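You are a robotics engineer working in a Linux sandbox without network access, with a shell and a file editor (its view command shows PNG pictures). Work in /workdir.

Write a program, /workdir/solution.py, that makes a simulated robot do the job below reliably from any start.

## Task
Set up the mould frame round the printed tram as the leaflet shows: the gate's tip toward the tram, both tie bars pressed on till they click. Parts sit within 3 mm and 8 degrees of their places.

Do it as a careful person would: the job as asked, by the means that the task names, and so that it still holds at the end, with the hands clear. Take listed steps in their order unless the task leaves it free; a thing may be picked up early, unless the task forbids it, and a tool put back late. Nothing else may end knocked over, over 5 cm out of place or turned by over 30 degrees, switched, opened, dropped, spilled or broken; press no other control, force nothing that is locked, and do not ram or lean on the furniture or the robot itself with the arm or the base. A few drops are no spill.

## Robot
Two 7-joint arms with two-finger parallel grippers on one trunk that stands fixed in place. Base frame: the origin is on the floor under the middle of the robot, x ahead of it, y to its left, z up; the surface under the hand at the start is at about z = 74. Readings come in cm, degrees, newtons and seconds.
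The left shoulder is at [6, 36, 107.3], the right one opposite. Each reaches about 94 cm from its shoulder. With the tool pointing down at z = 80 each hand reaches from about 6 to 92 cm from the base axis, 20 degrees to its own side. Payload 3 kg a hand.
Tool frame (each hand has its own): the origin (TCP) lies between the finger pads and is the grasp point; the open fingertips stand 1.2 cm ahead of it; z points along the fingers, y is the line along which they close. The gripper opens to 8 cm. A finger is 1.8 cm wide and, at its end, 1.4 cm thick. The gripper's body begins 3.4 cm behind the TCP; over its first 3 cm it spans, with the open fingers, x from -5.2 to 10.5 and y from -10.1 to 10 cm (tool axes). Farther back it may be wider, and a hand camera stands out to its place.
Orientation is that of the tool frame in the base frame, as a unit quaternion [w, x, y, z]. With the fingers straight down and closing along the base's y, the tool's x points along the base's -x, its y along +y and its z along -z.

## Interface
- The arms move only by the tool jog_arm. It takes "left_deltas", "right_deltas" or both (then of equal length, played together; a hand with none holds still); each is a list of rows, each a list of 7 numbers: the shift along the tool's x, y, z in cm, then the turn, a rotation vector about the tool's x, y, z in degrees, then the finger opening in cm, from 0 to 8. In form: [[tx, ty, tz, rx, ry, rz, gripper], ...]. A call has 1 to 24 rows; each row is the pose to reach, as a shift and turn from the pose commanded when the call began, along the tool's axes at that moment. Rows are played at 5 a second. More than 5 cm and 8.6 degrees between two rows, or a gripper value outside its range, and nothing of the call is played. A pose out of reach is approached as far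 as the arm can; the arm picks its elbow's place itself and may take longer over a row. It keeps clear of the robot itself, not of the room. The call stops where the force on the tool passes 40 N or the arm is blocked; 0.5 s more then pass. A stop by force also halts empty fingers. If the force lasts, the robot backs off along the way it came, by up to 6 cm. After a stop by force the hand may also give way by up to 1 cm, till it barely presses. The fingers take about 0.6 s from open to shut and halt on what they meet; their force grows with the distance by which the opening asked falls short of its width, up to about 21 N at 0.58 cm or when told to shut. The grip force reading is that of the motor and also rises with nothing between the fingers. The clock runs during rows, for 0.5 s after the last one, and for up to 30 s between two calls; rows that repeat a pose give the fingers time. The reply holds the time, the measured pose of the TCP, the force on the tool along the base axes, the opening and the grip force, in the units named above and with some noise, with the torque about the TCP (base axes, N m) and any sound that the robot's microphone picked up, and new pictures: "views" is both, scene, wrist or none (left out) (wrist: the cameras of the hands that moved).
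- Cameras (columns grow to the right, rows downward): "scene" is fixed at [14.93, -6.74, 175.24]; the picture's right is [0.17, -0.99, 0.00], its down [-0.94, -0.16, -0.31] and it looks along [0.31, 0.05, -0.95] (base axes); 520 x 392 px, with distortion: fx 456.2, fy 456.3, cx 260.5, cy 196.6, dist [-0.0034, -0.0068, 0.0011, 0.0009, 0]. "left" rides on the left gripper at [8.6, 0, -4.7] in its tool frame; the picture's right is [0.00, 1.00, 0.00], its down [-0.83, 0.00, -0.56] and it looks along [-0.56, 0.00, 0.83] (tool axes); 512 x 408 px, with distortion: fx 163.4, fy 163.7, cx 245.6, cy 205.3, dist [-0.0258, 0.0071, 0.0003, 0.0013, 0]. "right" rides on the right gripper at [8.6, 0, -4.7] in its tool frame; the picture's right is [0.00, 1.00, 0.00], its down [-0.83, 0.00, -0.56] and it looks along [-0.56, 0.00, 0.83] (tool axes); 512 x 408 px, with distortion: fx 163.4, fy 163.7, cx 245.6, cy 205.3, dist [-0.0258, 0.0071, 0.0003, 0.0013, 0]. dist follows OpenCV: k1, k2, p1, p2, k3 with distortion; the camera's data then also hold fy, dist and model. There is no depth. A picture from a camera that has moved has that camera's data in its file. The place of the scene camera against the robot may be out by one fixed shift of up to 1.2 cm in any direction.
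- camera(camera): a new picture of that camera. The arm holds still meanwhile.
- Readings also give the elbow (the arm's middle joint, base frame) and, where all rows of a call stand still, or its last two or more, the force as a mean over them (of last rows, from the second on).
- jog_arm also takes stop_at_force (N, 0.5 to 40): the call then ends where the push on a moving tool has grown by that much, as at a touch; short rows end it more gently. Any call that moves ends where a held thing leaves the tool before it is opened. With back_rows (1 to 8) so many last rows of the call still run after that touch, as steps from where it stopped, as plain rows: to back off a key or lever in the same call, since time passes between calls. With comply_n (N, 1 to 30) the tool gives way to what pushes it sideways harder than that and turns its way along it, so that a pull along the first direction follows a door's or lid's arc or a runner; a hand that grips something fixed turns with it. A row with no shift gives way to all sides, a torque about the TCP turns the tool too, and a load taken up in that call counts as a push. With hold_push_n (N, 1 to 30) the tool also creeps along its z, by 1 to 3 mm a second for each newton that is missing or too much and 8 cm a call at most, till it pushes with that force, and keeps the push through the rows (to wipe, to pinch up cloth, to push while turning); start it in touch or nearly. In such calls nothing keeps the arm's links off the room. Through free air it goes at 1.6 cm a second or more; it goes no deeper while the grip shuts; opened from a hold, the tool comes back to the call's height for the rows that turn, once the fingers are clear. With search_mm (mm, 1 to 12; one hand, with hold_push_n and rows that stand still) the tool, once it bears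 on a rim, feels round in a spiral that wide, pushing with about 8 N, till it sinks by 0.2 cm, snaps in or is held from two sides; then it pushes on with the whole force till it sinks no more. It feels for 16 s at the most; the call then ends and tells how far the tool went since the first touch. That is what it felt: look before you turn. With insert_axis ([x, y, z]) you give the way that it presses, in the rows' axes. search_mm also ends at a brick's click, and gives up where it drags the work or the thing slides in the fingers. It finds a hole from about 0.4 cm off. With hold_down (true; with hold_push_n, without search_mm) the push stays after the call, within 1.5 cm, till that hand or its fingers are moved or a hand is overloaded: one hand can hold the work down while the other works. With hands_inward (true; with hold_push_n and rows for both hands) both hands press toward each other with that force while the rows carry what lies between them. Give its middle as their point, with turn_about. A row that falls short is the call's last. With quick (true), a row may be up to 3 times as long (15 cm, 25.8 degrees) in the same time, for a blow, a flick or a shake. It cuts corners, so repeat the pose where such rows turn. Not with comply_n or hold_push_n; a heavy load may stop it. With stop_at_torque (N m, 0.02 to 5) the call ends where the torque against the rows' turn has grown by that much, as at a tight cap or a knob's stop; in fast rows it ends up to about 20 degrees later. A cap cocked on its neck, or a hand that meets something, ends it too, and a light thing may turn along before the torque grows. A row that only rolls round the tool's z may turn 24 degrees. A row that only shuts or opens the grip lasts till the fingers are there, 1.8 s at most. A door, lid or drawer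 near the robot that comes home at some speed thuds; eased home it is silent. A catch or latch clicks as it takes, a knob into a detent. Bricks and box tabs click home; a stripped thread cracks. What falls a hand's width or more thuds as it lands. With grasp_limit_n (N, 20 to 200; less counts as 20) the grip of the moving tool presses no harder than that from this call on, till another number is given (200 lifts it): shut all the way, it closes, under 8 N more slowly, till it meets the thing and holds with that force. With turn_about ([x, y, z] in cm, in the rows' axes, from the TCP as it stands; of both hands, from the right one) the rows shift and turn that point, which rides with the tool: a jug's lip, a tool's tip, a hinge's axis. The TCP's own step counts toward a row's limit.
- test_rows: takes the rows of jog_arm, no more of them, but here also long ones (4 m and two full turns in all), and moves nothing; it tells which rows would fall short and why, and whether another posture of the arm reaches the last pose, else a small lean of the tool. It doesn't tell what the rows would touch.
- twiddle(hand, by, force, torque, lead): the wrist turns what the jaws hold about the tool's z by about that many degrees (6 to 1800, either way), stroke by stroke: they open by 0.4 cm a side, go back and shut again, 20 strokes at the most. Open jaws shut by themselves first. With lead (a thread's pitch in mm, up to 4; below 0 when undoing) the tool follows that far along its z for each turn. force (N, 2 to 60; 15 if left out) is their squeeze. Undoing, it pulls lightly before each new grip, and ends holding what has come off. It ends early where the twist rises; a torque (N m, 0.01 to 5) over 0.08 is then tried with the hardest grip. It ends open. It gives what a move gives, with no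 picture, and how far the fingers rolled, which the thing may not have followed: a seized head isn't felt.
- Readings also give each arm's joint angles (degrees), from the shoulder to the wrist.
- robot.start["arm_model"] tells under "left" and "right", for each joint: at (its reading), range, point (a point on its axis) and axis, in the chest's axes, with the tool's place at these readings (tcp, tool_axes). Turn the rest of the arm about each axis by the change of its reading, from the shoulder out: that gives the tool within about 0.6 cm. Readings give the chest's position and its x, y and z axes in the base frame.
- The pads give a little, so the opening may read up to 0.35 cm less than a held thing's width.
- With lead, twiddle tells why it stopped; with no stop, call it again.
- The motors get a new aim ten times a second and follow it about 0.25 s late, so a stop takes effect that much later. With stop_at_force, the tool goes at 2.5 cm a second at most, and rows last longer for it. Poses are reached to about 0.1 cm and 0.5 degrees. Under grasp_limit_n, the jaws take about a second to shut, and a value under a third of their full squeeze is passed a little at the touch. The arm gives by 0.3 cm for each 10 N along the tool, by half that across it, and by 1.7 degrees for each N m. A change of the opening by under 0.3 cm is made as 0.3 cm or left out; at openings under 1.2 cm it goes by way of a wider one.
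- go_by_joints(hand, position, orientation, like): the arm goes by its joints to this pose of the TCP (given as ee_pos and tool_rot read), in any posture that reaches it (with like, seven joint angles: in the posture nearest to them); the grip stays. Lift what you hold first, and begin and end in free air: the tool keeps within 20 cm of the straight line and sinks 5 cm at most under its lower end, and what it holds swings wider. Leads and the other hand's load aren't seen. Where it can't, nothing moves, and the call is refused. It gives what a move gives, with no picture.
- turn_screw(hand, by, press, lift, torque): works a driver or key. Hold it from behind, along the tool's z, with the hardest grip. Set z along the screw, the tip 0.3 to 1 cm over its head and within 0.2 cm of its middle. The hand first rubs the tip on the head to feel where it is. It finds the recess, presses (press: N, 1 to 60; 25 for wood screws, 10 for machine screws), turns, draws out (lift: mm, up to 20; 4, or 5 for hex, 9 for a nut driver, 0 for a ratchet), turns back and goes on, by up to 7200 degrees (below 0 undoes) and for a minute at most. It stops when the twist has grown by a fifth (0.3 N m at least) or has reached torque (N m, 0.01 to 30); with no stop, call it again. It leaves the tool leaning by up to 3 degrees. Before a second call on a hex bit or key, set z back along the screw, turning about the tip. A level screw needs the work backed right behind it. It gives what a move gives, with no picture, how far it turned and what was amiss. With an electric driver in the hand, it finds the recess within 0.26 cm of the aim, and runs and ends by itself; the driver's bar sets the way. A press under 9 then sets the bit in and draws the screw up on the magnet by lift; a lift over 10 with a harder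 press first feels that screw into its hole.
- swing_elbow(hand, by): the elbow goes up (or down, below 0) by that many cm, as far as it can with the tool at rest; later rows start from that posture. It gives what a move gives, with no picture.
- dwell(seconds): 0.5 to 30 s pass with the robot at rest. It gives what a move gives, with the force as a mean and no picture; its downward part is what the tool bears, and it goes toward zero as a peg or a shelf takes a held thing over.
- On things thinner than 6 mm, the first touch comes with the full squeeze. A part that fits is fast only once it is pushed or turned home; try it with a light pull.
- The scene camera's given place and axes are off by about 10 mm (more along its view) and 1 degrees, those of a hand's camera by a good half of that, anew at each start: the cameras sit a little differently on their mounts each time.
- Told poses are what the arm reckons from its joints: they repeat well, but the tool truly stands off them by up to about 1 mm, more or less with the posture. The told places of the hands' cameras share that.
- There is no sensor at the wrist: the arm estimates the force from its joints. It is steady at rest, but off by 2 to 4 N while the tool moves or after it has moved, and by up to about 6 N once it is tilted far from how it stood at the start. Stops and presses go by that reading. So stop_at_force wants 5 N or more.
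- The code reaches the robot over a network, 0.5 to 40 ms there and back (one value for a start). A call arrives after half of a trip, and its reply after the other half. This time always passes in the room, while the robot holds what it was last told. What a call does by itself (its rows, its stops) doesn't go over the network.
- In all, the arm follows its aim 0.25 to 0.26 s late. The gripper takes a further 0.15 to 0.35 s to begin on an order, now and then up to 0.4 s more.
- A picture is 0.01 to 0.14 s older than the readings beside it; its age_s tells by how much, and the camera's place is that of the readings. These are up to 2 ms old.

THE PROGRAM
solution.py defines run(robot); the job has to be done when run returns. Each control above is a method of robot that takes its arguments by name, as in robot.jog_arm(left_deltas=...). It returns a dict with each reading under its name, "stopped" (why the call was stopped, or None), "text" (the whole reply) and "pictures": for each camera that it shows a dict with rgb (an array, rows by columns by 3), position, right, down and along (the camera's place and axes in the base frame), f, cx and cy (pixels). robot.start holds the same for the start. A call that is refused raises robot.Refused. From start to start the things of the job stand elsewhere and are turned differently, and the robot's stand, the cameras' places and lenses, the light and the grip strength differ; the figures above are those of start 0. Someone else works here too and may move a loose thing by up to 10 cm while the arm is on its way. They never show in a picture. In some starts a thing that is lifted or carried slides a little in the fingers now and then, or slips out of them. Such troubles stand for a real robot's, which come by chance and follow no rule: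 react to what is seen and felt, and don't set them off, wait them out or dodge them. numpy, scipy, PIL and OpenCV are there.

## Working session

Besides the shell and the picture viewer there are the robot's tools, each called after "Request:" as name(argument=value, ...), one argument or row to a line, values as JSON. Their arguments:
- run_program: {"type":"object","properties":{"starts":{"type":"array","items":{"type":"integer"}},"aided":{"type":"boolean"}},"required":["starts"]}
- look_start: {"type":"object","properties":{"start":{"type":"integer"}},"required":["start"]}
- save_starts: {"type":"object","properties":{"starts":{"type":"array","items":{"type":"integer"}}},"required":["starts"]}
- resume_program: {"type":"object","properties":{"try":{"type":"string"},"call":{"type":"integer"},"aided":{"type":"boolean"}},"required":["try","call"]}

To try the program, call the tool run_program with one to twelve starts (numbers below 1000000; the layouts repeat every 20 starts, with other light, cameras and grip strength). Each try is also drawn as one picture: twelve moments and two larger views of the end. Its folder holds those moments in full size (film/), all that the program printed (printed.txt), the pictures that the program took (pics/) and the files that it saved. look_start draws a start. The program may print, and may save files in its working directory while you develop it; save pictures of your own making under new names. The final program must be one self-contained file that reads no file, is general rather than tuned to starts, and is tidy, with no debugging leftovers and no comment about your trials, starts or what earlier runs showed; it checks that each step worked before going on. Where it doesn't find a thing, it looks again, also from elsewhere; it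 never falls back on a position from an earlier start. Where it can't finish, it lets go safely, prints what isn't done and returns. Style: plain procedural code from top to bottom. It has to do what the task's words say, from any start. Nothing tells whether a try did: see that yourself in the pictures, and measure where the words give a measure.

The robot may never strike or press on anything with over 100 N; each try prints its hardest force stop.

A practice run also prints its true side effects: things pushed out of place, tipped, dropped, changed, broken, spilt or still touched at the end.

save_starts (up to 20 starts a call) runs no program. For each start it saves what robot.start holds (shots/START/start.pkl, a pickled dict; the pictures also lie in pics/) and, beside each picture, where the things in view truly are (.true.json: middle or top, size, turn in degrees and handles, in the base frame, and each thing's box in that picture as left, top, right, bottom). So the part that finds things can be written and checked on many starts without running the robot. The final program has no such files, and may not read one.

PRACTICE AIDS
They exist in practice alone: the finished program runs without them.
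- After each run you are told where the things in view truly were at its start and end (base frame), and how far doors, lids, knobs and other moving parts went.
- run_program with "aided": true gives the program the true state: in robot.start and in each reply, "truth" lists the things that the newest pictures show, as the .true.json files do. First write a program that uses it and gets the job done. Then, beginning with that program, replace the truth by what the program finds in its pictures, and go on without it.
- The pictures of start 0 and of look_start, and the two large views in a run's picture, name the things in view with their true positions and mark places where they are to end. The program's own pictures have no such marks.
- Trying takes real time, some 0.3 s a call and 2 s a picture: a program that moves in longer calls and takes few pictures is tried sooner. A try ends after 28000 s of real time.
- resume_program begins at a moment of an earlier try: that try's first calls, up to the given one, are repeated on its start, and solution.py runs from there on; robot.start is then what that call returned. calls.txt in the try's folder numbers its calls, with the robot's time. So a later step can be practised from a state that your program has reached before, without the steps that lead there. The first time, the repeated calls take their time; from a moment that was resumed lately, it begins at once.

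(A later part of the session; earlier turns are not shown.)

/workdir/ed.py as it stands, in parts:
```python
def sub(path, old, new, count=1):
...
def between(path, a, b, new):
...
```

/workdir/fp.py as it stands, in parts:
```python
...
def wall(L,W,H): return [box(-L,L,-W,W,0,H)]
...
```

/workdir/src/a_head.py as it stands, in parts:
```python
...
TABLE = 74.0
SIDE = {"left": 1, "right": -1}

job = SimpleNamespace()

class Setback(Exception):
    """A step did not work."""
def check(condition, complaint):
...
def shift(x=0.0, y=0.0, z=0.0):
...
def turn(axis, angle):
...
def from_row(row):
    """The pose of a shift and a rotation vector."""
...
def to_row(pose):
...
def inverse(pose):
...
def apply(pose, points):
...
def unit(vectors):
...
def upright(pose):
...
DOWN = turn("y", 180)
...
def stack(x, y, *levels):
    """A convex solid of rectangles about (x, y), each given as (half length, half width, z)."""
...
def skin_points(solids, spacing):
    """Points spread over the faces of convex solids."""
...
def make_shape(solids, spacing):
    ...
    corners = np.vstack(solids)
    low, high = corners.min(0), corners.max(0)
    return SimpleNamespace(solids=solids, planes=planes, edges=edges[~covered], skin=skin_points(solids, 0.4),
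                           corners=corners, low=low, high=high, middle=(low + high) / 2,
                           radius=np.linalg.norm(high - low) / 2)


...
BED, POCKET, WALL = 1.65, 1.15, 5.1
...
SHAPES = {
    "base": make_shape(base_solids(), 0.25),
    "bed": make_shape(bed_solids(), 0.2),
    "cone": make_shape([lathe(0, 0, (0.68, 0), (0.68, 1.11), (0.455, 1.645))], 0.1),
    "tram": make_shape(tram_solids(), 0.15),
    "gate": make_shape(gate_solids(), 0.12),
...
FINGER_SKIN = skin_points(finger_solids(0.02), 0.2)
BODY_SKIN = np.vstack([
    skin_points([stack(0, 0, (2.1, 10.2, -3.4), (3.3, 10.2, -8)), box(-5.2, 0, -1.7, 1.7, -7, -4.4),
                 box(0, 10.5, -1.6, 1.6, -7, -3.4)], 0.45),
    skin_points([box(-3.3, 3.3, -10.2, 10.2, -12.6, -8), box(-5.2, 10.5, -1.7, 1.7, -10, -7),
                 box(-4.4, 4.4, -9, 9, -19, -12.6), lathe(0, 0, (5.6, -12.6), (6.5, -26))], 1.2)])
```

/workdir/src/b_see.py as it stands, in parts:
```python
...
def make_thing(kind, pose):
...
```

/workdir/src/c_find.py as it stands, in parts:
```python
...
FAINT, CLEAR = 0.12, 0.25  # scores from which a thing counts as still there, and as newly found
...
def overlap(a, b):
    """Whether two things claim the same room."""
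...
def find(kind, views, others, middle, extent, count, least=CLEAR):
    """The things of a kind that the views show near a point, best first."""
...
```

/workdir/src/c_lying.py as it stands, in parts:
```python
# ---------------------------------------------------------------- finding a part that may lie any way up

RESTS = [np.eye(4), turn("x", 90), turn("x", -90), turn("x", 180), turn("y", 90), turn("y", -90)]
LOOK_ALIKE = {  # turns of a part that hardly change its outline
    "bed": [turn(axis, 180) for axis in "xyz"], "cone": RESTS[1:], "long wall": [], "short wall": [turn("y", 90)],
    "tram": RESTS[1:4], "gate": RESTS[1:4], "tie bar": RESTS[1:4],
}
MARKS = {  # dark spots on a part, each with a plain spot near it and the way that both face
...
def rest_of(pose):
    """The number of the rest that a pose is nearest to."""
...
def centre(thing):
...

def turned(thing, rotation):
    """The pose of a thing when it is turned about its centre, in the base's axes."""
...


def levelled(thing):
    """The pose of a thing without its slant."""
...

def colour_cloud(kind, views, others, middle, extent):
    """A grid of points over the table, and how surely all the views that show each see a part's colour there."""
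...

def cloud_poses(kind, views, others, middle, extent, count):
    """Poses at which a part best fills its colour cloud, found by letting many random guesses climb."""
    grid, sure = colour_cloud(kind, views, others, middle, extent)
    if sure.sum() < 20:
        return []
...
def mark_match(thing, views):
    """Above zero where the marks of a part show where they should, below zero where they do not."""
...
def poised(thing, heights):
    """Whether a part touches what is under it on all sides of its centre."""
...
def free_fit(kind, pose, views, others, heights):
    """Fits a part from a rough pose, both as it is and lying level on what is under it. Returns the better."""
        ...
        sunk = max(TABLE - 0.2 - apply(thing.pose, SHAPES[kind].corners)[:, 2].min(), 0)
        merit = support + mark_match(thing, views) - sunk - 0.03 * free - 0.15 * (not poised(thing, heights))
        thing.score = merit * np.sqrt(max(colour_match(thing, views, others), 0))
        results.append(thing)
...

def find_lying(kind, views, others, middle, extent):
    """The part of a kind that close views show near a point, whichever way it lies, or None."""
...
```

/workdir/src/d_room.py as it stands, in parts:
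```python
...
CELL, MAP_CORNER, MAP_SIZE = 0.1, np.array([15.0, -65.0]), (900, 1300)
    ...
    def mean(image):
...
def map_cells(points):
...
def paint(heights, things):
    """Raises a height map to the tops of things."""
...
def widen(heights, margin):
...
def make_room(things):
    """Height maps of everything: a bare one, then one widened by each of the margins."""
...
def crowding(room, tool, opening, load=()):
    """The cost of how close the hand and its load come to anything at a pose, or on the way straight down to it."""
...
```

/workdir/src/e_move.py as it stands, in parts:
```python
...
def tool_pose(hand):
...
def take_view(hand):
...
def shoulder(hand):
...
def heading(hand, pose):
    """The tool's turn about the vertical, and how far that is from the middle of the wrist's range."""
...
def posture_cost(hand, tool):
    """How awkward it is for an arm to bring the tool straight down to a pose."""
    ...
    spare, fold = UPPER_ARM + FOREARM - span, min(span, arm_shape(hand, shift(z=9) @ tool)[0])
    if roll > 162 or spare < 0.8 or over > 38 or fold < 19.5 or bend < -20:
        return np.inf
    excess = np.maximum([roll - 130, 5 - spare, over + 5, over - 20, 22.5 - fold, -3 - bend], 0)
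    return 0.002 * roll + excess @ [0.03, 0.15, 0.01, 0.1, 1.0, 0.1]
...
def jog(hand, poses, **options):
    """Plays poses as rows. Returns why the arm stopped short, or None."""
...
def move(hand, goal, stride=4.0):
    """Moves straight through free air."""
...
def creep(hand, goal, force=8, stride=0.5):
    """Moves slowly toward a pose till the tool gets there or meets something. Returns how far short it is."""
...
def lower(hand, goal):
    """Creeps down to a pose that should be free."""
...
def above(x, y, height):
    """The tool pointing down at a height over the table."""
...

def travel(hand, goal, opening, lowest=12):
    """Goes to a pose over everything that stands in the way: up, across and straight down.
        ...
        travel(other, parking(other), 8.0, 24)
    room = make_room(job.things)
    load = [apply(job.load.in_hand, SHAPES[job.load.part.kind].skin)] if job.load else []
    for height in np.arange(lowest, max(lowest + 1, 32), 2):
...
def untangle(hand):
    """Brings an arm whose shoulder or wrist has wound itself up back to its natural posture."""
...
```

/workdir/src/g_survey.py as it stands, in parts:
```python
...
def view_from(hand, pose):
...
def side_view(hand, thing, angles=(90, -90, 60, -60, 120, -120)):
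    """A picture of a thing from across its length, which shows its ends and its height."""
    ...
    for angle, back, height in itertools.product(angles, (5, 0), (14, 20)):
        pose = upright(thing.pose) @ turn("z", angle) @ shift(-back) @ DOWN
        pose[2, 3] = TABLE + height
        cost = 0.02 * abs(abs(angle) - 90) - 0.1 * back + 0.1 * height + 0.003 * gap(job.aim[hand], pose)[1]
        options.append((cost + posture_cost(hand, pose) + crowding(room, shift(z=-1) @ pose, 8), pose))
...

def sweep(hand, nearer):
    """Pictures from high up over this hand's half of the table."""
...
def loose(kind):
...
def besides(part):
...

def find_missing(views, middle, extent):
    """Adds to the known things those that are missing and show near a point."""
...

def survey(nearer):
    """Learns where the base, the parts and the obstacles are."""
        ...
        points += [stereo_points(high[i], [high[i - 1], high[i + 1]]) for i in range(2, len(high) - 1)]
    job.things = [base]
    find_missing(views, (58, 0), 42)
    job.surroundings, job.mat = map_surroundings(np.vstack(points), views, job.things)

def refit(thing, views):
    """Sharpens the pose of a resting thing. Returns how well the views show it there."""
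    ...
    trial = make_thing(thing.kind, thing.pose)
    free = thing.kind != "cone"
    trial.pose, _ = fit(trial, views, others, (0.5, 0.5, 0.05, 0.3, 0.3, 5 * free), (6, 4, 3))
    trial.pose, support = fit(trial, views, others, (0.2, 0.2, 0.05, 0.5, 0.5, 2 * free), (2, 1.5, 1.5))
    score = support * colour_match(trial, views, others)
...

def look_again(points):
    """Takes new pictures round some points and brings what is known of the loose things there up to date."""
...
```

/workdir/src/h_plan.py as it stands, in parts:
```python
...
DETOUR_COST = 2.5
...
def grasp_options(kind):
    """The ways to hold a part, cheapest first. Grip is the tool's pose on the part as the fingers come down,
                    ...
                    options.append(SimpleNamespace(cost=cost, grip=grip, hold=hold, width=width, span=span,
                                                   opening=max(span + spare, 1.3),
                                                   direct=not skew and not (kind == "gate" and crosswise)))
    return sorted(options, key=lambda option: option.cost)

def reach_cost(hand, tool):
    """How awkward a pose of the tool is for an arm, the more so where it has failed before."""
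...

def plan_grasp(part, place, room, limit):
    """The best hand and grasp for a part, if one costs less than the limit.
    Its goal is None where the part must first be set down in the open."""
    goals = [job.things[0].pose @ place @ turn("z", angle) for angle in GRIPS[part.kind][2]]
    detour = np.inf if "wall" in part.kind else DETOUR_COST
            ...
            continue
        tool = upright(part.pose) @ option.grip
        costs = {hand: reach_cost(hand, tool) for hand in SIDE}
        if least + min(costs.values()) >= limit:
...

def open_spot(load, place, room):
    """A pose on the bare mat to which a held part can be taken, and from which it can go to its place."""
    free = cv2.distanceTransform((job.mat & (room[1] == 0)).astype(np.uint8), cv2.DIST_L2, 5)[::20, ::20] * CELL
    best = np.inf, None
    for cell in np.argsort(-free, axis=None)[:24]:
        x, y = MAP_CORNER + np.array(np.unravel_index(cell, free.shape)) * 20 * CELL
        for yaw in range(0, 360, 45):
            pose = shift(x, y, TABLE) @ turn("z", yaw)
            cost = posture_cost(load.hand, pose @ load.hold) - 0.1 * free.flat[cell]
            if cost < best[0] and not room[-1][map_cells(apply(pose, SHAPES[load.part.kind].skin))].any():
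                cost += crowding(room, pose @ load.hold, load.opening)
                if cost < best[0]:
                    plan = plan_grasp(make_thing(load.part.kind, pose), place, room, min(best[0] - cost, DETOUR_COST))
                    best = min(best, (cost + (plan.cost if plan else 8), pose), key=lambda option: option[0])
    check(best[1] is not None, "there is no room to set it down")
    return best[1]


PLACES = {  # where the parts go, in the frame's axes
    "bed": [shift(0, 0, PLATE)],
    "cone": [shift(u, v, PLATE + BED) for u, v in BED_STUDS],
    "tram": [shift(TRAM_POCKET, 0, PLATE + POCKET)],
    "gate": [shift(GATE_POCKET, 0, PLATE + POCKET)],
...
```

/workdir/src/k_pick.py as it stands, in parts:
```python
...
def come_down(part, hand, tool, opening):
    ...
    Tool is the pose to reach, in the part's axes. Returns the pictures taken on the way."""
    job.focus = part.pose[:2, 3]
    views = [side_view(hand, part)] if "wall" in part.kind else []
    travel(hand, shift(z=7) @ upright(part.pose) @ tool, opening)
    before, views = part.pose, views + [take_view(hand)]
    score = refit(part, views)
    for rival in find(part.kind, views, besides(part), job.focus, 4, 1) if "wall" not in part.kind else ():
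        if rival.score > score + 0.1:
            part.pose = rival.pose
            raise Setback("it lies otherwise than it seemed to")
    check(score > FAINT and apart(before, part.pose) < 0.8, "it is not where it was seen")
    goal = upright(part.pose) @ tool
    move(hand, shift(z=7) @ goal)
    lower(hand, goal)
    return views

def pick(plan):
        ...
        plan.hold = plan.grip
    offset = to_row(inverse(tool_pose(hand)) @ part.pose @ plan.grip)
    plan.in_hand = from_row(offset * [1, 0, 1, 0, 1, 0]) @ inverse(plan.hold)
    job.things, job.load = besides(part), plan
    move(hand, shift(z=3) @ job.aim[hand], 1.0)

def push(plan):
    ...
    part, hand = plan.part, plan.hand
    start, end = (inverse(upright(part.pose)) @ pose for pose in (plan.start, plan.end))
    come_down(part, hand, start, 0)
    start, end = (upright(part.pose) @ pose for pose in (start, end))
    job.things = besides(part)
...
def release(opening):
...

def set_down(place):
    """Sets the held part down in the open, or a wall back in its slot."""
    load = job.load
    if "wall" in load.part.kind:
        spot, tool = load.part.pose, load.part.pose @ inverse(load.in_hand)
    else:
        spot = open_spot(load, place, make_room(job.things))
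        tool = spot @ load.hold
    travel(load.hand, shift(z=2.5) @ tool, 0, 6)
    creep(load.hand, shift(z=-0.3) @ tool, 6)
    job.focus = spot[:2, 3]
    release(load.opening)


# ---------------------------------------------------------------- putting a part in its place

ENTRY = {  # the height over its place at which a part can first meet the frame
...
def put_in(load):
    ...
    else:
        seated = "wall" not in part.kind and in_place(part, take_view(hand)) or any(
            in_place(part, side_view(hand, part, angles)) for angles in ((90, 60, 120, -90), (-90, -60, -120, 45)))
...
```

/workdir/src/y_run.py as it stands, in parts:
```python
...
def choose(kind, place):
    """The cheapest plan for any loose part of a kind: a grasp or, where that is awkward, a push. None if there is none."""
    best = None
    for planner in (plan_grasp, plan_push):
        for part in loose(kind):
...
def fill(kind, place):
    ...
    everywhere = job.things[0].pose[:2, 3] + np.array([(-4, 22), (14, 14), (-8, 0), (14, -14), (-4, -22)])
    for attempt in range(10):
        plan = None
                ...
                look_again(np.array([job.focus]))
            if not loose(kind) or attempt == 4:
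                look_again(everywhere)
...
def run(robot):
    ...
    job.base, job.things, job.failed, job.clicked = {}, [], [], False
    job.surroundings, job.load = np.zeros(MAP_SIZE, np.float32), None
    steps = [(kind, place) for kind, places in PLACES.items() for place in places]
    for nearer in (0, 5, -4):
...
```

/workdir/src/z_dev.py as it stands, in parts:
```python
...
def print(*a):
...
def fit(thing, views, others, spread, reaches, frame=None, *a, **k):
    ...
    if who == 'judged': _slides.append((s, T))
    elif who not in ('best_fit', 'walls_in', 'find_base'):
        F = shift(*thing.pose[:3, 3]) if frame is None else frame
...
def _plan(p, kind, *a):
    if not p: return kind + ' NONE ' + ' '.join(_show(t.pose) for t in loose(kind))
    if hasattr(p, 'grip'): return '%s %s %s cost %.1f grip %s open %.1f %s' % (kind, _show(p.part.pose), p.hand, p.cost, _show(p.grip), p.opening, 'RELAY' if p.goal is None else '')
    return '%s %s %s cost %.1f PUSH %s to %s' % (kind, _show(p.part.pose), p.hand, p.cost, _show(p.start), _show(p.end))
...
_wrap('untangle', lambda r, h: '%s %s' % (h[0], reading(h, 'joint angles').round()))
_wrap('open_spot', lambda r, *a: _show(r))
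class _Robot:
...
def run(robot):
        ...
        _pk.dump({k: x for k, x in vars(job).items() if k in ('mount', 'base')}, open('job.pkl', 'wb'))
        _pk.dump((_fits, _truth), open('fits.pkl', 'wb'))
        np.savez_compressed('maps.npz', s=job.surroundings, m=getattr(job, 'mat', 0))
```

View /workdir/v/a.png

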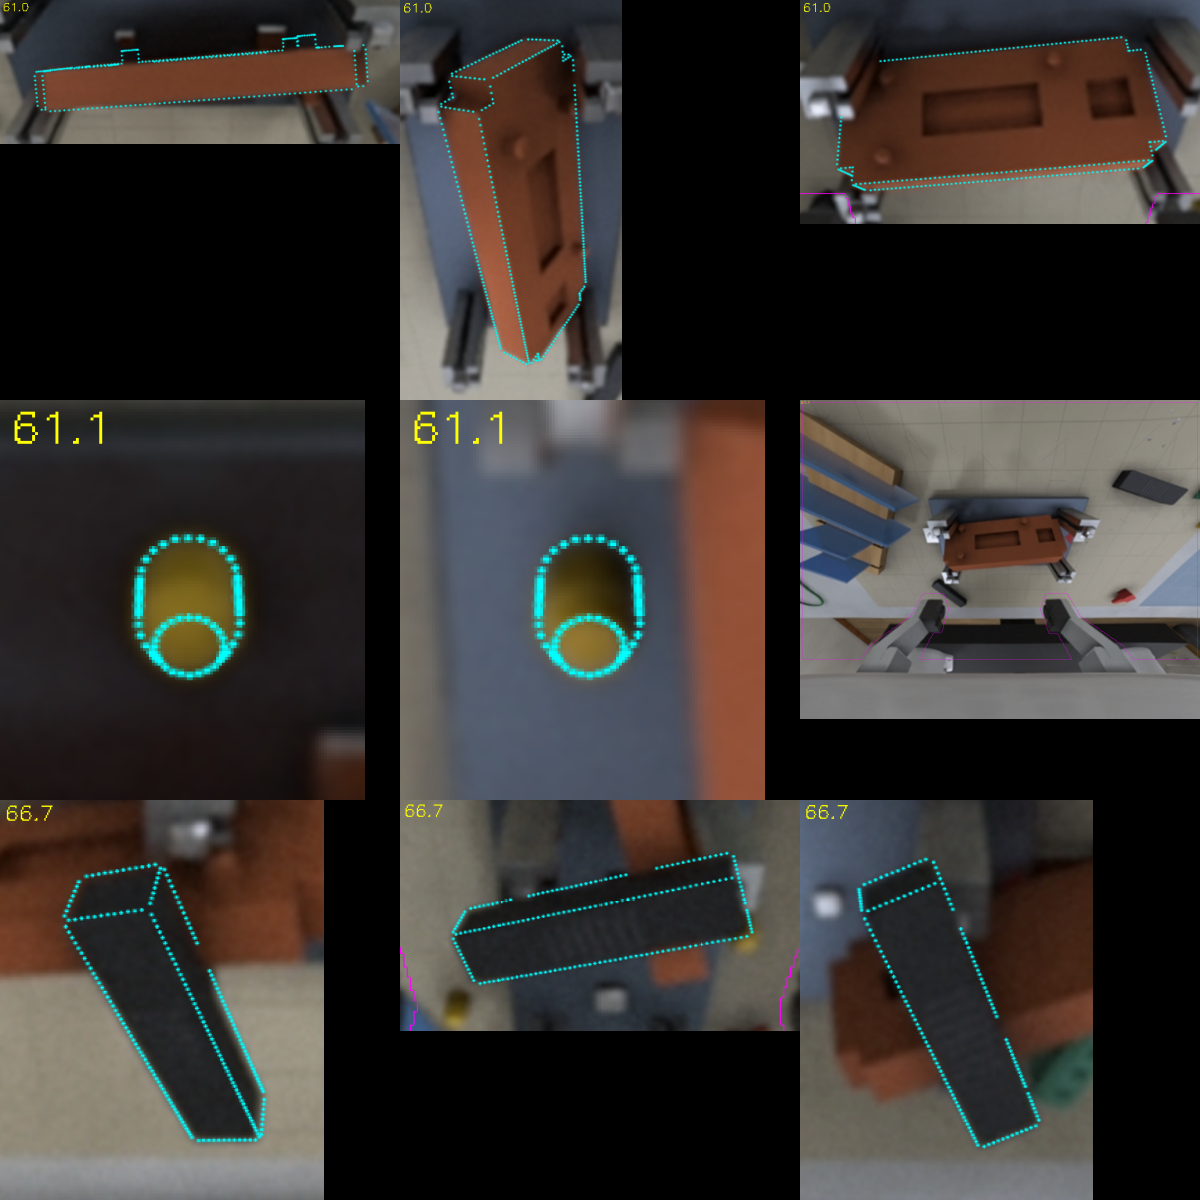

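```bash
cd /workdir; python - <<'E'
from ed import *
# ---- shapes
sub('a_head.py','''    low, high = corners.min(0), corners.max(0)
    return SimpleNamespace(solids=solids, planes=planes, edges=edges[~covered], skin=skin_points(solids, 0.4),
                           corners=corners, low=low, high=high, middle=(low + high) / 2,
                           radius=np.linalg.norm(high - low) / 2)''','''    low, high, skin = corners.min(0), corners.max(0), skin_points(solids, 0.4)
    return SimpleNamespace(solids=solids, planes=planes, edges=edges[~covered], skin=skin, corners=corners,
                           low=low, high=high, middle=(low + high) / 2, radius=np.linalg.norm(high - low) / 2)''')
# ---- lying
sub('c_lying.py','''LOOK_ALIKE = {  # turns of a part that hardly change its outline
    "bed": [turn(axis, 180) for axis in "xyz"], "cone": RESTS[1:], "long wall": [], "short wall": [turn("y", 90)],
    "tram": RESTS[1:4], "gate": RESTS[1:4], "tie bar": RESTS[1:4],
}''','''LOOK_ALIKE = {  # moves of a part about its centre that hardly change its outline
    "bed": [turn("z", 180), *(shift(z=-0.58) @ turn(axis, 180) for axis in "xy")],
    "cone": RESTS[1:], "tram": RESTS[1:4], "gate": RESTS[1:4], "tie bar": RESTS[1:4],
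    "long wall": [shift(1.2), shift(-1.2)], "short wall": [shift(1.2), shift(-1.2), turn("y", 90)],
}''')
between('c_lying.py','def turned(','def colour_cloud','''def levelled(thing, most=90):
    """The pose of a thing without its slant, if that is no more than so many degrees."""
    up = thing.pose[:3, :3] @ RESTS[rest_of(thing.pose)][2, :3]
    slant = Rotation.align_vectors([0, 0, 1], up)[0].as_rotvec(degrees=True)
    if np.linalg.norm(slant) > most:
        return thing.pose
    return from_row([*centre(thing), *slant]) @ shift(*-centre(thing)) @ thing.pose


def resting(thing):
    return levelled(thing, 2.5)


''')
sub('c_lying.py','''        merit = support + mark_match(thing, views) - sunk - 0.03 * free - 0.15 * (not poised(thing, heights))
''','''        likelihood = 0.03 * (not free) + 0.15 * poised(thing, heights) + 0.04 * (thing.pose[2, 2] > 0.4) - 0.2 - sunk
        merit = support + mark_match(thing, views) + likelihood
''')
between('c_lying.py','def find_lying',None,'''def find_lying(guess, views, others):
    """The best match, with a score, for a part that close views should show near a pose, whichever way it lies."""
    kind, shape = guess.kind, SHAPES[guess.kind]
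    heights = widen(paint(job.surroundings, others), 0.3)
    poses = [guess.pose, *cloud_poses(kind, views, others, centre(guess), shape.radius + 4, 6)]
    found = []
    for _ in range(3):
        found += [free_fit(kind, pose, views, others, heights) for pose in poses]
        best = max(found, key=lambda thing: thing.score)
        poses = [best.pose @ shift(*shape.middle) @ step @ shift(*-shape.middle) for step in [np.eye(4), *LOOK_ALIKE[kind]]]
    if "wall" in kind and best.pose[2, 2] < 0:
        best.pose = best.pose @ shift(z=WALL) @ turn("x", 180)
    return best


''')
sub('c_lying.py','''    if sure.sum() < 20:''','''    if sure.sum() < 12:''')
# ---- survey
sub('g_survey.py','''        pose = upright(thing.pose) @ turn("z", angle) @ shift(-back) @ DOWN
        pose[2, 3] = TABLE + height
''','''        pose = upright(shift(*centre(thing) - thing.pose[:3, 3]) @ thing.pose @ turn("z", 90))
        pose = pose @ turn("z", angle - 90) @ shift(-back) @ DOWN
        pose[2, 3] = TABLE + height
''')
sub('g_survey.py','''def sweep(''','''def views_round(thing):
    """Close pictures of a thing from as many as four sides."""
    room, spot, views = make_room(job.things + [thing]), centre(thing), []
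    hand = "left" if spot[1] > 0 else "right"
    middle, roll = heading(hand, shift(*spot) @ DOWN)
    for angle in (-125, -40, 40, 125):
        options = []
        for swing, back, height in itertools.product((0, 20, -20), (2, -3, 7), (10, 13, 16, 20)):
            pose = shift(*spot[:2], max(spot[2] - 1, TABLE) + height) @ turn("z", middle - roll + angle + swing)
            pose = pose @ shift(-back) @ DOWN
            cost = 0.02 * abs(swing) + 0.2 * abs(back - 2) + 0.2 * height + posture_cost(hand, pose)
            options.append((cost + 3 * crowding(room, shift(z=-1) @ pose, 8), pose))
        cost, pose = min(options, key=lambda option: option[0])
        if cost < 8:
            travel(hand, pose, 8.0, pose[2, 3] - TABLE, [thing])
            views.append(take_view(hand))
    return views


def sweep(''')
between('g_survey.py','def find_missing','def survey','''def missing(kind):
    return len(PLACES[kind]) - sum(thing.kind == kind for thing in job.things)


''')
sub('g_survey.py','''    job.things = [base]
    find_missing(views, (58, 0), 42)
''','''    job.things = [base, *find_rack(views, [base], (58, 0), 42)]
    for kind in SMALL_PARTS:
        job.things += find(kind, views, job.things, (58, 0), 42, missing(kind))
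''')
sub('g_survey.py','''    trial.pose, _ = fit(trial, views, others, (0.5, 0.5, 0.05, 0.3, 0.3, 5 * free), (6, 4, 3))
    trial.pose, support = fit(trial, views, others, (0.2, 0.2, 0.05, 0.5, 0.5, 2 * free), (2, 1.5, 1.5))''','''    trial.pose, _ = fit(trial, views, others, (0.5, 0.5, 0.05, 0.3, 0.3, 5 * free), (6, 4, 3))
    trial.pose, support = fit(trial, views, others, (0.2, 0.2, 0.05, 0.5, 0.5, 2 * free), (2, 1.5, 1.5))''')
sub('g_survey.py','''    free = thing.kind != "cone"
''','''    free = thing.kind != "cone" or abs(thing.pose[2, 2]) < 0.9
''')
between('g_survey.py','def look_again',None,'''def locate(kind, views, middle, extent):
    """Looks closely at the places where a missing part was left or seems to be. Adds it to the known things if it is there."""
    guesses = [job.left] if job.left and job.left.kind == kind else []
    if "wall" not in kind:
        guesses += find(kind, views, job.things, middle, extent, 1, 2 * CLEAR)
    guesses += [make_thing(kind, pose) for pose in cloud_poses(kind, views, job.things, middle, extent, 30)]
    guesses += [job.taken] if job.taken and job.taken.kind == kind else []
    tried = []
    for guess in guesses:
        fresh = all(np.linalg.norm(centre(guess) - centre(other)) > 3 for other in tried)
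        if fresh and (len(tried) < 3 or guess is job.taken):
            tried.append(guess)
            close = views_round(guess)
            part = find_lying(guess, close, job.things) if len(close) > 1 else None
            if part and part.score > 0.45 and not any(overlap(part, other) for other in loose(kind)):
                job.things.append(part)
                return True
    return False


def look_again(points):
    """Takes new pictures round some points and brings what is known of the loose things there up to date."""
    views = []
    for x, y in points:
        hand = "left" if y > 0 else "right"
        untangle(hand)
        views += [view_from(hand, above(np.clip(x + dx, 36, 66), np.clip(y + dy, -42, 42), 26))
                  for dx, dy in ((-4, -8), (8, 0), (-4, 8))]
    middle = np.mean(points, axis=0)
    extent = 16 + abs(points - middle).max()
    for thing in job.things[1:]:
        near = abs(thing.pose[:2, 3] - middle).max() < extent
        if near and thing.place is None and refit(thing, views) <= FAINT:
            job.things = besides(thing)
    rack = loose("block") + [wall for wall in loose("long wall") + loose("short wall") if rest_of(wall.pose) == 0]
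    if not loose("block") or missing("long wall") or missing("short wall"):
        others = [thing for thing in job.things if not any(thing is piece for piece in rack)]
        found = find_rack(views, others, middle, extent + 6)
        if len(found) > len(rack):
            job.things = others + found
    for kind in PLACES:
        while missing(kind) > 0 and locate(kind, views, middle, extent + 4):
            job.left = job.taken = None


''')
sub('a_head.py','''SIDE = {"left": 1, "right": -1}
''','''SIDE = {"left": 1, "right": -1}
SMALL_PARTS = ("bed", "tram", "gate", "cone", "tie bar")
''')
sub('e_move.py','''def travel(hand, goal, opening, lowest=12):''','''def travel(hand, goal, opening, lowest=12, also=()):''')
sub('e_move.py','''    room = make_room(job.things)
    load''','''    room = make_room([*job.things, *also])
    load''')
sub('e_move.py','''    if roll > 162 or spare < 0.8 or over > 38 or fold < 19.5 or bend < -20:
        return np.inf
''','''    outward = tool[:2, 2] @ unit(tool[:2, 3] - shoulder(hand)[:2])  # leaning so brings the wrist down to the table
    roll += 0.6 * max(np.degrees(np.arccos(-tool[2, 2].clip(-1, 1))) - 40, 0)
    if roll > 162 or spare < 0.8 or over > 38 or fold < 19.5 or bend < -20 or outward > 0.75:
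        return np.inf
''')
# ---- planning
sub('h_plan.py','''def reach_cost(''','''def turns_left(kind, pose):
    """How many quarter turns in the hand it takes to set a part upright. A long one cannot be held by its ends."""
    rest = rest_of(pose)
    if rest == 0 or rest == 3 and "wall" in kind:
        return 0
    return 2 if rest == 3 or rest < 3 and SHAPES[kind].radius > 4 else 1


def hand_depths(lean):
    """How far the fingers and the rest of the hand reach below the grasp point when the tool leans."""
    return [-apply(turn("y", lean) @ DOWN, skin)[:, 2].min() for skin in (FINGER_SKIN, BODY_SKIN)]


def grasp_points(corners, face, lean, pitch):
    """Good grasp points, with their costs, on a part that is taken at a lean and set down pitched about the y axis.
    Corners and face (the smaller of the two that the pads meet) are about the part's centre."""
    cell, tool = 0.05, turn("y", lean) @ DOWN
    steps = np.arange(-1.5, 1.5, cell / (reach := abs(corners).max() + 1) / 1.0)[:0]
    reach = np.linalg.norm(corners[:, ::2], axis=1).max() + 1.5
    steps = np.arange(-reach, reach, cell)
    local = np.stack(np.meshgrid(steps, [0], steps, indexing="ij"), -1)[:, 0]
    touched = np.zeros(local.shape[:2], np.float32)
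    outline = (apply(inverse(tool), face)[:, ::-2] + reach) / cell
    cv2.fillConvexPoly(touched, cv2.convexHull((outline * 16).astype(np.int32)), cell ** 2, cv2.LINE_8, 4)
    area = cv2.boxFilter(touched, -1, (38, 36), anchor=(14, 18), normalize=False, borderType=cv2.BORDER_CONSTANT)
    points = apply(tool, local)
    cost = (1 + 0.1 * np.linalg.norm(points, axis=-1)) / np.sqrt(np.maximum(area, 1e-4))
    cost[(area < 0.07) | (local[..., 2] > apply(inverse(tool), corners)[:, 2].min() + 3)] = np.inf
    for angle in (0, pitch):
        fingers, body = hand_depths(lean + angle)
        height = apply(turn("y", angle), points)[..., 2] - apply(turn("y", angle), corners)[:, 2].min()
        cost[(height < fingers + 0.11) | (height < body + 0.35)] = np.inf
    chosen = []
    while len(chosen) < 6 and cost.min() < np.inf:
        best = np.unravel_index(cost.argmin(), cost.shape)
        chosen.append((cost[best], points[best]))
        cost[np.linalg.norm(points - points[best], axis=-1) < 0.15 * reach] = np.inf
    return chosen


@functools.cache
def turn_options(kind, rest):
    """The ways to hold a part that is not upright, cheapest first. Laid is its pose as it is set down again:
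    turned nearer to upright (a squat part drops the last degrees by itself) or, failing that, as it lay."""
    shape, options = SHAPES[kind], []
    for yaw in (0, 90, 180, 270):
        lying = turn("z", yaw) @ RESTS[rest] @ shift(*-shape.middle)
        corners = apply(lying, shape.corners)
        width = np.ptp(corners[:, 1])
        face = min((corners[side * corners[:, 1] > width / 2 - 0.03] for side in (1, -1)),
                   key=lambda face: np.ptp(face[:, ::2], axis=0).prod())
        for pitch in (0, 90, -90, 80, -80, 70, -70) if width < 7 else ():
            after, short = turn("y", 90 * np.sign(pitch)) @ lying, -abs(pitch) % 90
            points = apply(after, shape.corners)
            foot = points[points[:, 2] < points[:, 2].min() + 0.1]
            tipping = np.degrees(np.arctan2(np.ptp(foot[:, 0]), np.ptp(points[:, 2])))
            stands = (foot[:, :2].min(0) < 0).all() and (foot[:, :2].max(0) > 0).all() and short < 0.6 * tipping
            if pitch and not (stands and turns_left(kind, after) < turns_left(kind, lying)):
                continue
            laid = shift(z=-apply(turn("y", pitch), corners)[:, 2].min()) @ turn("y", pitch) @ lying
            for lean in range(max(-50, -50 - pitch), min(81, 81 - pitch), 10):
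                for cost, point in grasp_points(corners, face, lean, pitch):
                    grip = inverse(lying) @ shift(*point) @ turn("y", lean) @ DOWN
                    cost += 0.06 * short + 3e-4 * (lean ** 2 + (lean + pitch) ** 2)
                    options += [SimpleNamespace(cost=cost + 0.6 * (spare < 1), grip=grip, hold=grip, width=width, span=width,
                                                opening=width + spare, laid=laid, after=after, pitch=pitch)
                                for spare in (1.4, 0.8)]
    least = min(option.cost for option in options if option.pitch)
    for option in options:
        option.cost = option.cost - least if option.pitch else option.cost + 4
    return sorted(options, key=lambda option: option.cost)


def reach_cost(''')
sub('h_plan.py','''    steps = np.arange(-1.5, 1.5, cell / (reach := abs(corners).max() + 1) / 1.0)[:0]
''','')
sub('h_plan.py','''def plan_grasp(part, place, room, limit):
    """The best hand and grasp for a part, if one costs less than the limit.
    Its goal is None where the part must first be set down in the open."""
''','''def plan_turn(part, room, limit):
    """The best hand and grasp for a part that is not upright, if one costs less than the limit."""
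    best, pose = None, resting(part)
    for option in turn_options(part.kind, rest_of(pose)):
        if option.cost >= limit:
            break
        tool = pose @ option.grip
        cost, hand = min((option.cost + reach_cost(hand, tool), hand) for hand in SIDE)
        if cost < limit and (cost := cost + crowding(room, tool, option.opening)) < limit:
            limit = cost
            best = SimpleNamespace(**{**vars(option), "cost": cost}, part=part, hand=hand, start=tool, goal=None)
    return best


def plan_grasp(part, place, room, limit):
    """The best hand and grasp for a part, if one costs less than the limit.
    Its goal is None where the part must first be set down in the open."""
    if turns_left(part.kind, part.pose):
        return plan_turn(part, room, limit)
''')
sub('h_plan.py','''    best = None
    for option in grasp_options(part.kind):''','''    best, pose = None, resting(part)
    for option in grasp_options(part.kind):''')
sub('h_plan.py','''        tool = upright(part.pose) @ option.grip
''','''        tool = pose @ option.grip
''')
sub('h_plan.py','''                                                   opening=max(span + spare, 1.3),
''','''                                                   opening=max(span + spare, 1.3), laid=np.eye(4), after=np.eye(4),
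''')
between('h_plan.py','def open_spot','PLACES =','''def open_spot(load, place, room):
    """A pose on the bare mat to which a held part can be taken, and from which it can be taken further.
    Returns it with the pose in which the part then comes to rest."""
    free = cv2.distanceTransform((job.mat & (room[1] == 0)).astype(np.uint8), cv2.DIST_L2, 5)[::20, ::20] * CELL
    kind, spots = load.part.kind, []
    sunk = apply(load.after, SHAPES[kind].corners)[:, 2].min()
    for cell, yaw in itertools.product(np.argsort(-free, axis=None)[:60], range(0, 360, 30)):
        spot = shift(*MAP_CORNER + np.array(np.unravel_index(cell, free.shape)) * 20 * CELL, TABLE) @ turn("z", yaw)
        spots.append((posture_cost(load.hand, spot @ load.laid @ load.hold) - 0.2 * free.flat[cell], spot))
    best = np.inf, None, None
    for cost, spot in sorted(spots, key=lambda option: option[0]):
        pose, after = spot @ load.laid, spot @ shift(z=-sunk) @ load.after
        if cost < best[0] and not room[-1][map_cells(apply(pose, SHAPES[kind].skin))].any():
            cost += crowding(room, pose @ load.hold, load.opening)
            if cost < best[0]:
                plan = plan_grasp(make_thing(kind, after), place, room, min(best[0] - cost, DETOUR_COST))
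                best = min(best, (cost + (plan.cost if plan else 8), pose, after), key=lambda option: option[0])
    check(best[0] < np.inf, "there is no room to set it down")
    return best[1:]


''')
# ---- picking
sub('k_pick.py','''    job.focus = part.pose[:2, 3]
    views = [side_view(hand, part)] if "wall" in part.kind else []
    travel(hand, shift(z=7) @ upright(part.pose) @ tool, opening)''','''    job.focus = centre(part)[:2]
    views = [side_view(hand, part)] if "wall" in part.kind else []
    travel(hand, shift(z=7) @ resting(part) @ tool, opening)''')
sub('k_pick.py','''    for rival in find(part.kind, views, besides(part), job.focus, 4, 1) if "wall" not in part.kind else ():
        if rival.score > score + 0.1:
            part.pose = rival.pose
            raise Setback("it lies otherwise than it seemed to")
''','''    if part.kind in ("bed", "gate") and rest_of(part.pose) == 0:
        for rival in find(part.kind, views, besides(part), job.focus, 4, 1):
            if rival.score > score + 0.1:
                part.pose = rival.pose
                raise Setback("it lies otherwise than it seemed to")
''')
sub('k_pick.py','''part.kind in ("bed", "gate") and''','''"wall" not in part.kind and''')
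sub('k_pick.py','''    goal = upright(part.pose) @ tool
    move(hand, shift(z=7) @ goal)
    lower(hand, goal)
''','''    goal = resting(part) @ tool
    move(hand, shift(z=7) @ goal)
    lower(hand, goal)
    if apply(part.pose, SHAPES[part.kind].corners)[:, 2].max() < TABLE + 0.8:  # a thin part is taken right at the table
        creep(hand, shift(z=-0.5) @ goal, 5, 0.15)
        jog(hand, [shift(z=0.04) @ job.aim[hand]] * 2)
''')
sub('k_pick.py','''    offset = to_row(inverse(tool_pose(hand)) @ part.pose @ plan.grip)''','''    offset = to_row(inverse(tool_pose(hand)) @ (part.pose if plan.goal is not None else resting(part)) @ plan.grip)''')
sub('k_pick.py','''    job.things, job.load = besides(part), plan
''','''    job.things, job.load, job.taken = besides(part), plan, part
''')
sub('k_pick.py','''    start, end = (inverse(upright(part.pose)) @ pose for pose in (plan.start, plan.end))
    come_down(part, hand, start, 0)
    start, end = (upright(part.pose) @ pose for pose in (start, end))''','''    start, end = (inverse(resting(part)) @ pose for pose in (plan.start, plan.end))
    come_down(part, hand, start, 0)
    start, end = (resting(part) @ pose for pose in (start, end))''')
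between('k_pick.py','def set_down','# ------','''def set_down(place):
    """Sets the held part down in the open, or an upright wall back where it stood."""
    load = job.load
    if "wall" in load.part.kind and load.goal is not None:
        spot = after = load.part.pose
    else:
        spot, after = open_spot(load, place, make_room(job.things))
    tool = spot @ inverse(load.in_hand)
    travel(load.hand, shift(z=2.5) @ tool, 0, 6)
    creep(load.hand, shift(z=-0.3) @ tool, 6)
    job.left = make_thing(load.part.kind, after)
    job.focus = centre(job.left)[:2]
    release(load.opening)


''')
sub('y_run.py','''    job.surroundings, job.load = np.zeros(MAP_SIZE, np.float32), None
''','''    job.surroundings, job.load, job.taken, job.left = np.zeros(MAP_SIZE, np.float32), None, None, None
''')
sub('y_run.py','range(10)','range(14)')
sub('y_run.py',''' or attempt == 4:''',''' or attempt == 7:''')
sub('z_dev.py',"_wrap('open_spot', lambda r, *a: _show(r))","""_wrap('open_spot', lambda r, *a: _show(r[0]))
def _lie(t): return '%s (%.2f %.2f %.2f) rest%d tilt %.0f s%.2f' % (t.kind, *centre(t), rest_of(t.pose), np.degrees(np.arccos(np.clip(t.pose[2, 2], -1, 1))), getattr(t, 'score', 0))
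def _true(kind, n):
    name = {'bed': 'parting bed', 'cone': 'locating cone', 'tram': 'printed tram', 'gate': 'pouring gate', 'long wall': 'long mould wall', 'short wall': 'short mould wall', 'tie bar': 'tie bar'}[kind]
    return [t for t in _truth.get(n, []) if t['name'] == name]
_lying = []
def _found(r, g, V, others):
    _lying.append((g.kind, g.pose, r.pose, [v.n for v in V], [(t.kind, t.pose) for t in others]))
    T = min(_true(g.kind, V[0].n), key=lambda t: np.linalg.norm(centre(r) - t['centre']), default=None)
    return 'L%d v%d+%d ' % (len(_lying) - 1, V[0].n, len(V)) + _lie(r) + (' TRUE %s tilt %s' % (T['centre'], T['tilt']) if T else '')
_wrap('find_lying', _found)""")
sub('z_dev.py',"('best_fit', 'walls_in', 'find_base')","('best_fit', 'walls_in', 'find_base', 'free_fit')")
sub('z_dev.py',"""'RELAY' if p.goal is None else '')""","""'TURN %d lean %.0f' % (p.pitch, np.degrees(np.arcsin(p.start[2, 0]))) if hasattr(p, 'pitch') else 'RELAY' if p.goal is None else '')""")
sub('z_dev.py',"""        _pk.dump((_fits, _truth),""","""        _pk.dump(_lying, open('lying.pkl', 'wb'))
        _pk.dump((_fits, _truth),""")
E
cat > t27.py <<'E'
from dv import *
for kind in PLACES:
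    for rest in range(1,6):
        if not turns_left(kind,RESTS[rest]): continue
        t=time.time()
        try: O=turn_options(kind,rest)
        except Exception as e: print(kind,rest,'ERR',e); continue
        def d(o):
            T=RESTS[rest]@o.grip
            return 'w%.1f lean %.0f pitch %d ->%d c%.1f p%s'%(o.width,np.degrees(np.arctan2(T[2,0],-T[2,2])),o.pitch,rest_of(o.after),o.cost,o.grip[:3,3].round(1))
        seen=[];
        for o in O:
            k=d(o).split(' c')[0]
            if k not in [s.split(' c')[0] for s in seen]: seen.append(d(o))
        print(kind,rest,len(O),'%.1fs'%(time.time()-t),' | '.join(seen[:3]))
E
python t27.py
```

```text
bed 1 626 1.8s w2.2 lean 40 pitch -90 ->4 c0.0 p[-3.5  1.2  1.1] | w2.2 lean 50 pitch -90 ->4 c0.0 p[-3.9  1.2  1.1] | w2.2 lean -40 pitch 90 ->4 c0.0 p[-3.   1.7  1.1]
bed 2 412 1.4s w2.2 lean 40 pitch -90 ->4 c0.0 p[-4.  -0.8  1.1] | w2.2 lean 50 pitch -90 ->4 c0.0 p[-4.1 -0.9  1.1] | w2.2 lean -30 pitch 90 ->4 c0.1 p[-3.9 -0.7  1.1]
bed 3 360 0.9s w5.7 lean 40 pitch -90 ->5 c0.0 p[2.9 0.  0.5] | w5.7 lean 40 pitch -90 ->4 c0.0 p[-2.9  0.   0.5] | w5.7 lean 50 pitch -90 ->5 c0.0 p[3.6 0.  0.6]
bed 4 1010 2.2s w5.7 lean -50 pitch 90 ->0 c0.0 p[-2.4  0.   1.6] | w5.7 lean -40 pitch 90 ->0 c0.0 p[-3.1  0.   1.6] | w5.7 lean 70 pitch -90 ->0 c0.2 p[-0.1  0.   1.6]
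bed 5 770 1.7s w5.7 lean -50 pitch 90 ->0 c0.0 p[2.4 0.  1.6] | w5.7 lean -40 pitch 90 ->0 c0.0 p[3.1 0.  1.6] | w5.7 lean 70 pitch -90 ->0 c0.2 p[ 0.1 -0.   1.6]
cone 1 400 0.1s w1.4 lean -20 pitch 70 ->0 c0.0 p[0.  0.9 1.1] | w1.4 lean 50 pitch -70 ->0 c0.2 p[0.  0.9 1.1] | w1.6 lean -0 pitch 0 ->1 c5.3 p[-0.   0.6  0.8]
cone 2 400 0.1s w1.4 lean -20 pitch 70 ->0 c0.0 p[-0.  -0.9  1.1] | w1.4 lean 50 pitch -70 ->0 c0.2 p[-0.  -0.9  1.1] | w1.6 lean -0 pitch 0 ->2 c5.3 p[-0.  -0.6  0.8]
cone 3 504 0.2s w1.4 lean -20 pitch 70 ->4 c0.0 p[-0.6  0.   0.1] | w1.4 lean -20 pitch 70 ->2 c0.0 p[-0.  -0.6  0.1] | w1.4 lean -20 pitch 70 ->5 c0.0 p[0.6 0.  0.1]
cone 4 400 0.1s w1.4 lean -20 pitch 70 ->0 c0.0 p[-0.9  0.   1.1] | w1.4 lean 50 pitch -70 ->0 c0.2 p[-0.9  0.   1.1] | w1.6 lean -0 pitch 0 ->4 c5.3 p[-0.6  0.   0.8]
cone 5 400 0.1s w1.4 lean -20 pitch 70 ->0 c0.0 p[0.9 0.  1.1] | w1.4 lean 50 pitch -70 ->0 c0.2 p[ 0.9 -0.   1.1] | w1.6 lean -0 pitch 0 ->5 c5.3 p[0.6 0.  0.8]
tram 1 556 0.2s w5.1 lean 50 pitch -80 ->0 c0.0 p[0.  0.6 2.4] | w5.1 lean -20 pitch 70 ->0 c0.0 p[0.  0.6 1.2] | w5.1 lean 50 pitch -70 ->0 c0.1 p[0.  0.6 1.3]
tram 2 556 0.2s w5.1 lean 50 pitch -80 ->0 c0.0 p[-0.  -0.6  2.4] | w5.1 lean -20 pitch 70 ->0 c0.0 p[-0.  -0.6  1.2] | w5.1 lean 50 pitch -70 ->0 c0.1 p[-0.  -0.6  1.3]
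tram 3 1020 0.5s w2.0 lean 50 pitch -90 ->5 c0.0 p[2.  0.  0.6] | w2.0 lean 50 pitch -90 ->4 c0.0 p[-2.   0.   0.6] | w2.0 lean 50 pitch -80 ->5 c0.3 p[0.1 0.  0.6]
tram 4 886 0.5s w2.0 lean -40 pitch 90 ->0 c0.0 p[-2.   0.   1.6] | w2.0 lean -30 pitch 80 ->0 c0.2 p[-0.1  0.   1.2] | w2.0 lean 70 pitch -90 ->0 c0.3 p[-1.2  0.   1.6]
tram 5 886 0.5s w2.0 lean -40 pitch 90 ->0 c0.0 p[2.  0.  1.6] | w2.0 lean -30 pitch 80 ->0 c0.2 p[0.1 0.  1.2] | w2.0 lean 70 pitch -90 ->0 c0.3 p[ 1.2 -0.   1.6]
gate 1 ERR min() iterable argument is empty
gate 2 ERR min() iterable argument is empty
gate 3 422 0.2s w1.8 lean 50 pitch -80 ->4 c0.0 p[-1.5  0.   0.3] | w1.8 lean -20 pitch 80 ->4 c0.2 p[-1.5  0.   0.2] | w1.8 lean -30 pitch 80 ->4 c0.7 p[-0.5  0.  -0.7]
gate 4 ERR min() iterable argument is empty
gate 5 ERR min() iterable argument is empty
long wall 1 256 0.6s w5.1 lean -10 pitch 90 ->4 c0.0 p[0.3 1.2 2.6] | w5.1 lean -10 pitch 90 ->5 c0.0 p[-0.3  1.2  2.6] | w5.1 lean -20 pitch 90 ->4 c0.7 p[-0.2  1.3  2.6]
long wall 2 256 0.6s w5.1 lean -10 pitch 90 ->4 c0.0 p[ 0.3 -1.2  2.6] | w5.1 lean -10 pitch 90 ->5 c0.0 p[-0.3 -1.2  2.6] | w5.1 lean -20 pitch 90 ->4 c0.7 p[-0.2 -1.3  2.6]
long wall 4 1528 3.4s w0.4 lean -50 pitch 90 ->3 c0.0 p[-3.3  0.   0.9] | w0.4 lean -50 pitch 90 ->0 c0.0 p[-3.3  0.   4.2] | w0.4 lean 50 pitch -90 ->0 c0.0 p[-2.9  0.   4.5]
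long wall 5 1528 3.5s w0.4 lean -50 pitch 90 ->0 c0.0 p[3.3 0.  4.2] | w0.4 lean -50 pitch 90 ->3 c0.0 p[3.3 0.  0.9] | w0.4 lean 50 pitch -90 ->3 c0.0 p[2.9 0.  0.6]
short wall 1 400 0.3s w5.4 lean -20 pitch 90 ->3 c0.0 p[-0.   1.3  1.1] | w5.4 lean -20 pitch 90 ->0 c0.0 p[0.  1.3 4. ] | w5.4 lean 50 pitch -90 ->0 c0.5 p[0.  1.4 4.7]
short wall 2 400 0.3s w5.4 lean -20 pitch 90 ->0 c0.0 p[-0.  -1.3  4. ] | w5.4 lean -20 pitch 90 ->3 c0.0 p[ 0.  -1.3  1.1] | w5.4 lean 50 pitch -90 ->3 c0.5 p[ 0.  -1.4  0.4]
short wall 4 1508 1.0s w0.4 lean -40 pitch 90 ->3 c0.0 p[-1.8  0.   2.5] | w0.4 lean -40 pitch 90 ->0 c0.0 p[-1.8  0.   2.6] | w0.4 lean 50 pitch -90 ->0 c0.0 p[0.1 0.  4.5]
short wall 5 1508 1.0s w0.4 lean -40 pitch 90 ->0 c0.0 p[1.8 0.  2.6] | w0.4 lean -40 pitch 90 ->3 c0.0 p[1.8 0.  2.5] | w0.4 lean 50 pitch -90 ->3 c0.0 p[-0.1  0.   0.6]
tie bar 1 376 0.4s w1.3 lean 50 pitch -90 ->5 c0.0 p[0.5 0.7 0.7] | w1.3 lean 50 pitch -90 ->4 c0.0 p[-0.5  0.7  0.7] | w1.3 lean 40 pitch -90 ->5 c0.1 p[2.2 0.7 0.7]
tie bar 2 376 0.4s w1.3 lean 50 pitch -90 ->5 c0.0 p[ 0.5 -0.7  0.7] | w1.3 lean 50 pitch -90 ->4 c0.0 p[-0.5 -0.7  0.7] | w1.3 lean 40 pitch -90 ->5 c0.1 p[ 2.2 -0.7  0.7]
tie bar 3 288 0.3s w1.8 lean 50 pitch -90 ->5 c0.0 p[ 0.8  0.  -0.3] | w1.8 lean 50 pitch -90 ->4 c0.0 p[-0.8  0.  -0.3] | w1.8 lean 40 pitch -90 ->5 c0.1 p[ 2.2  0.  -0.3]
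tie bar 4 956 0.8s w1.8 lean -40 pitch 90 ->0 c0.0 p[-0.8  0.   1.6] | w1.8 lean -40 pitch 80 ->0 c0.1 p[-0.5  0.   0.9] | w1.8 lean -50 pitch 90 ->0 c0.1 p[-2.2  0.   1.6]
tie bar 5 956 0.8s w1.8 lean -40 pitch 90 ->0 c0.0 p[0.8 0.  1.6] | w1.8 lean -40 pitch 80 ->0 c0.1 p[0.5 0.  0.9] | w1.8 lean -50 pitch 90 ->0 c0.1 p[2.2 0.  1.6]
```

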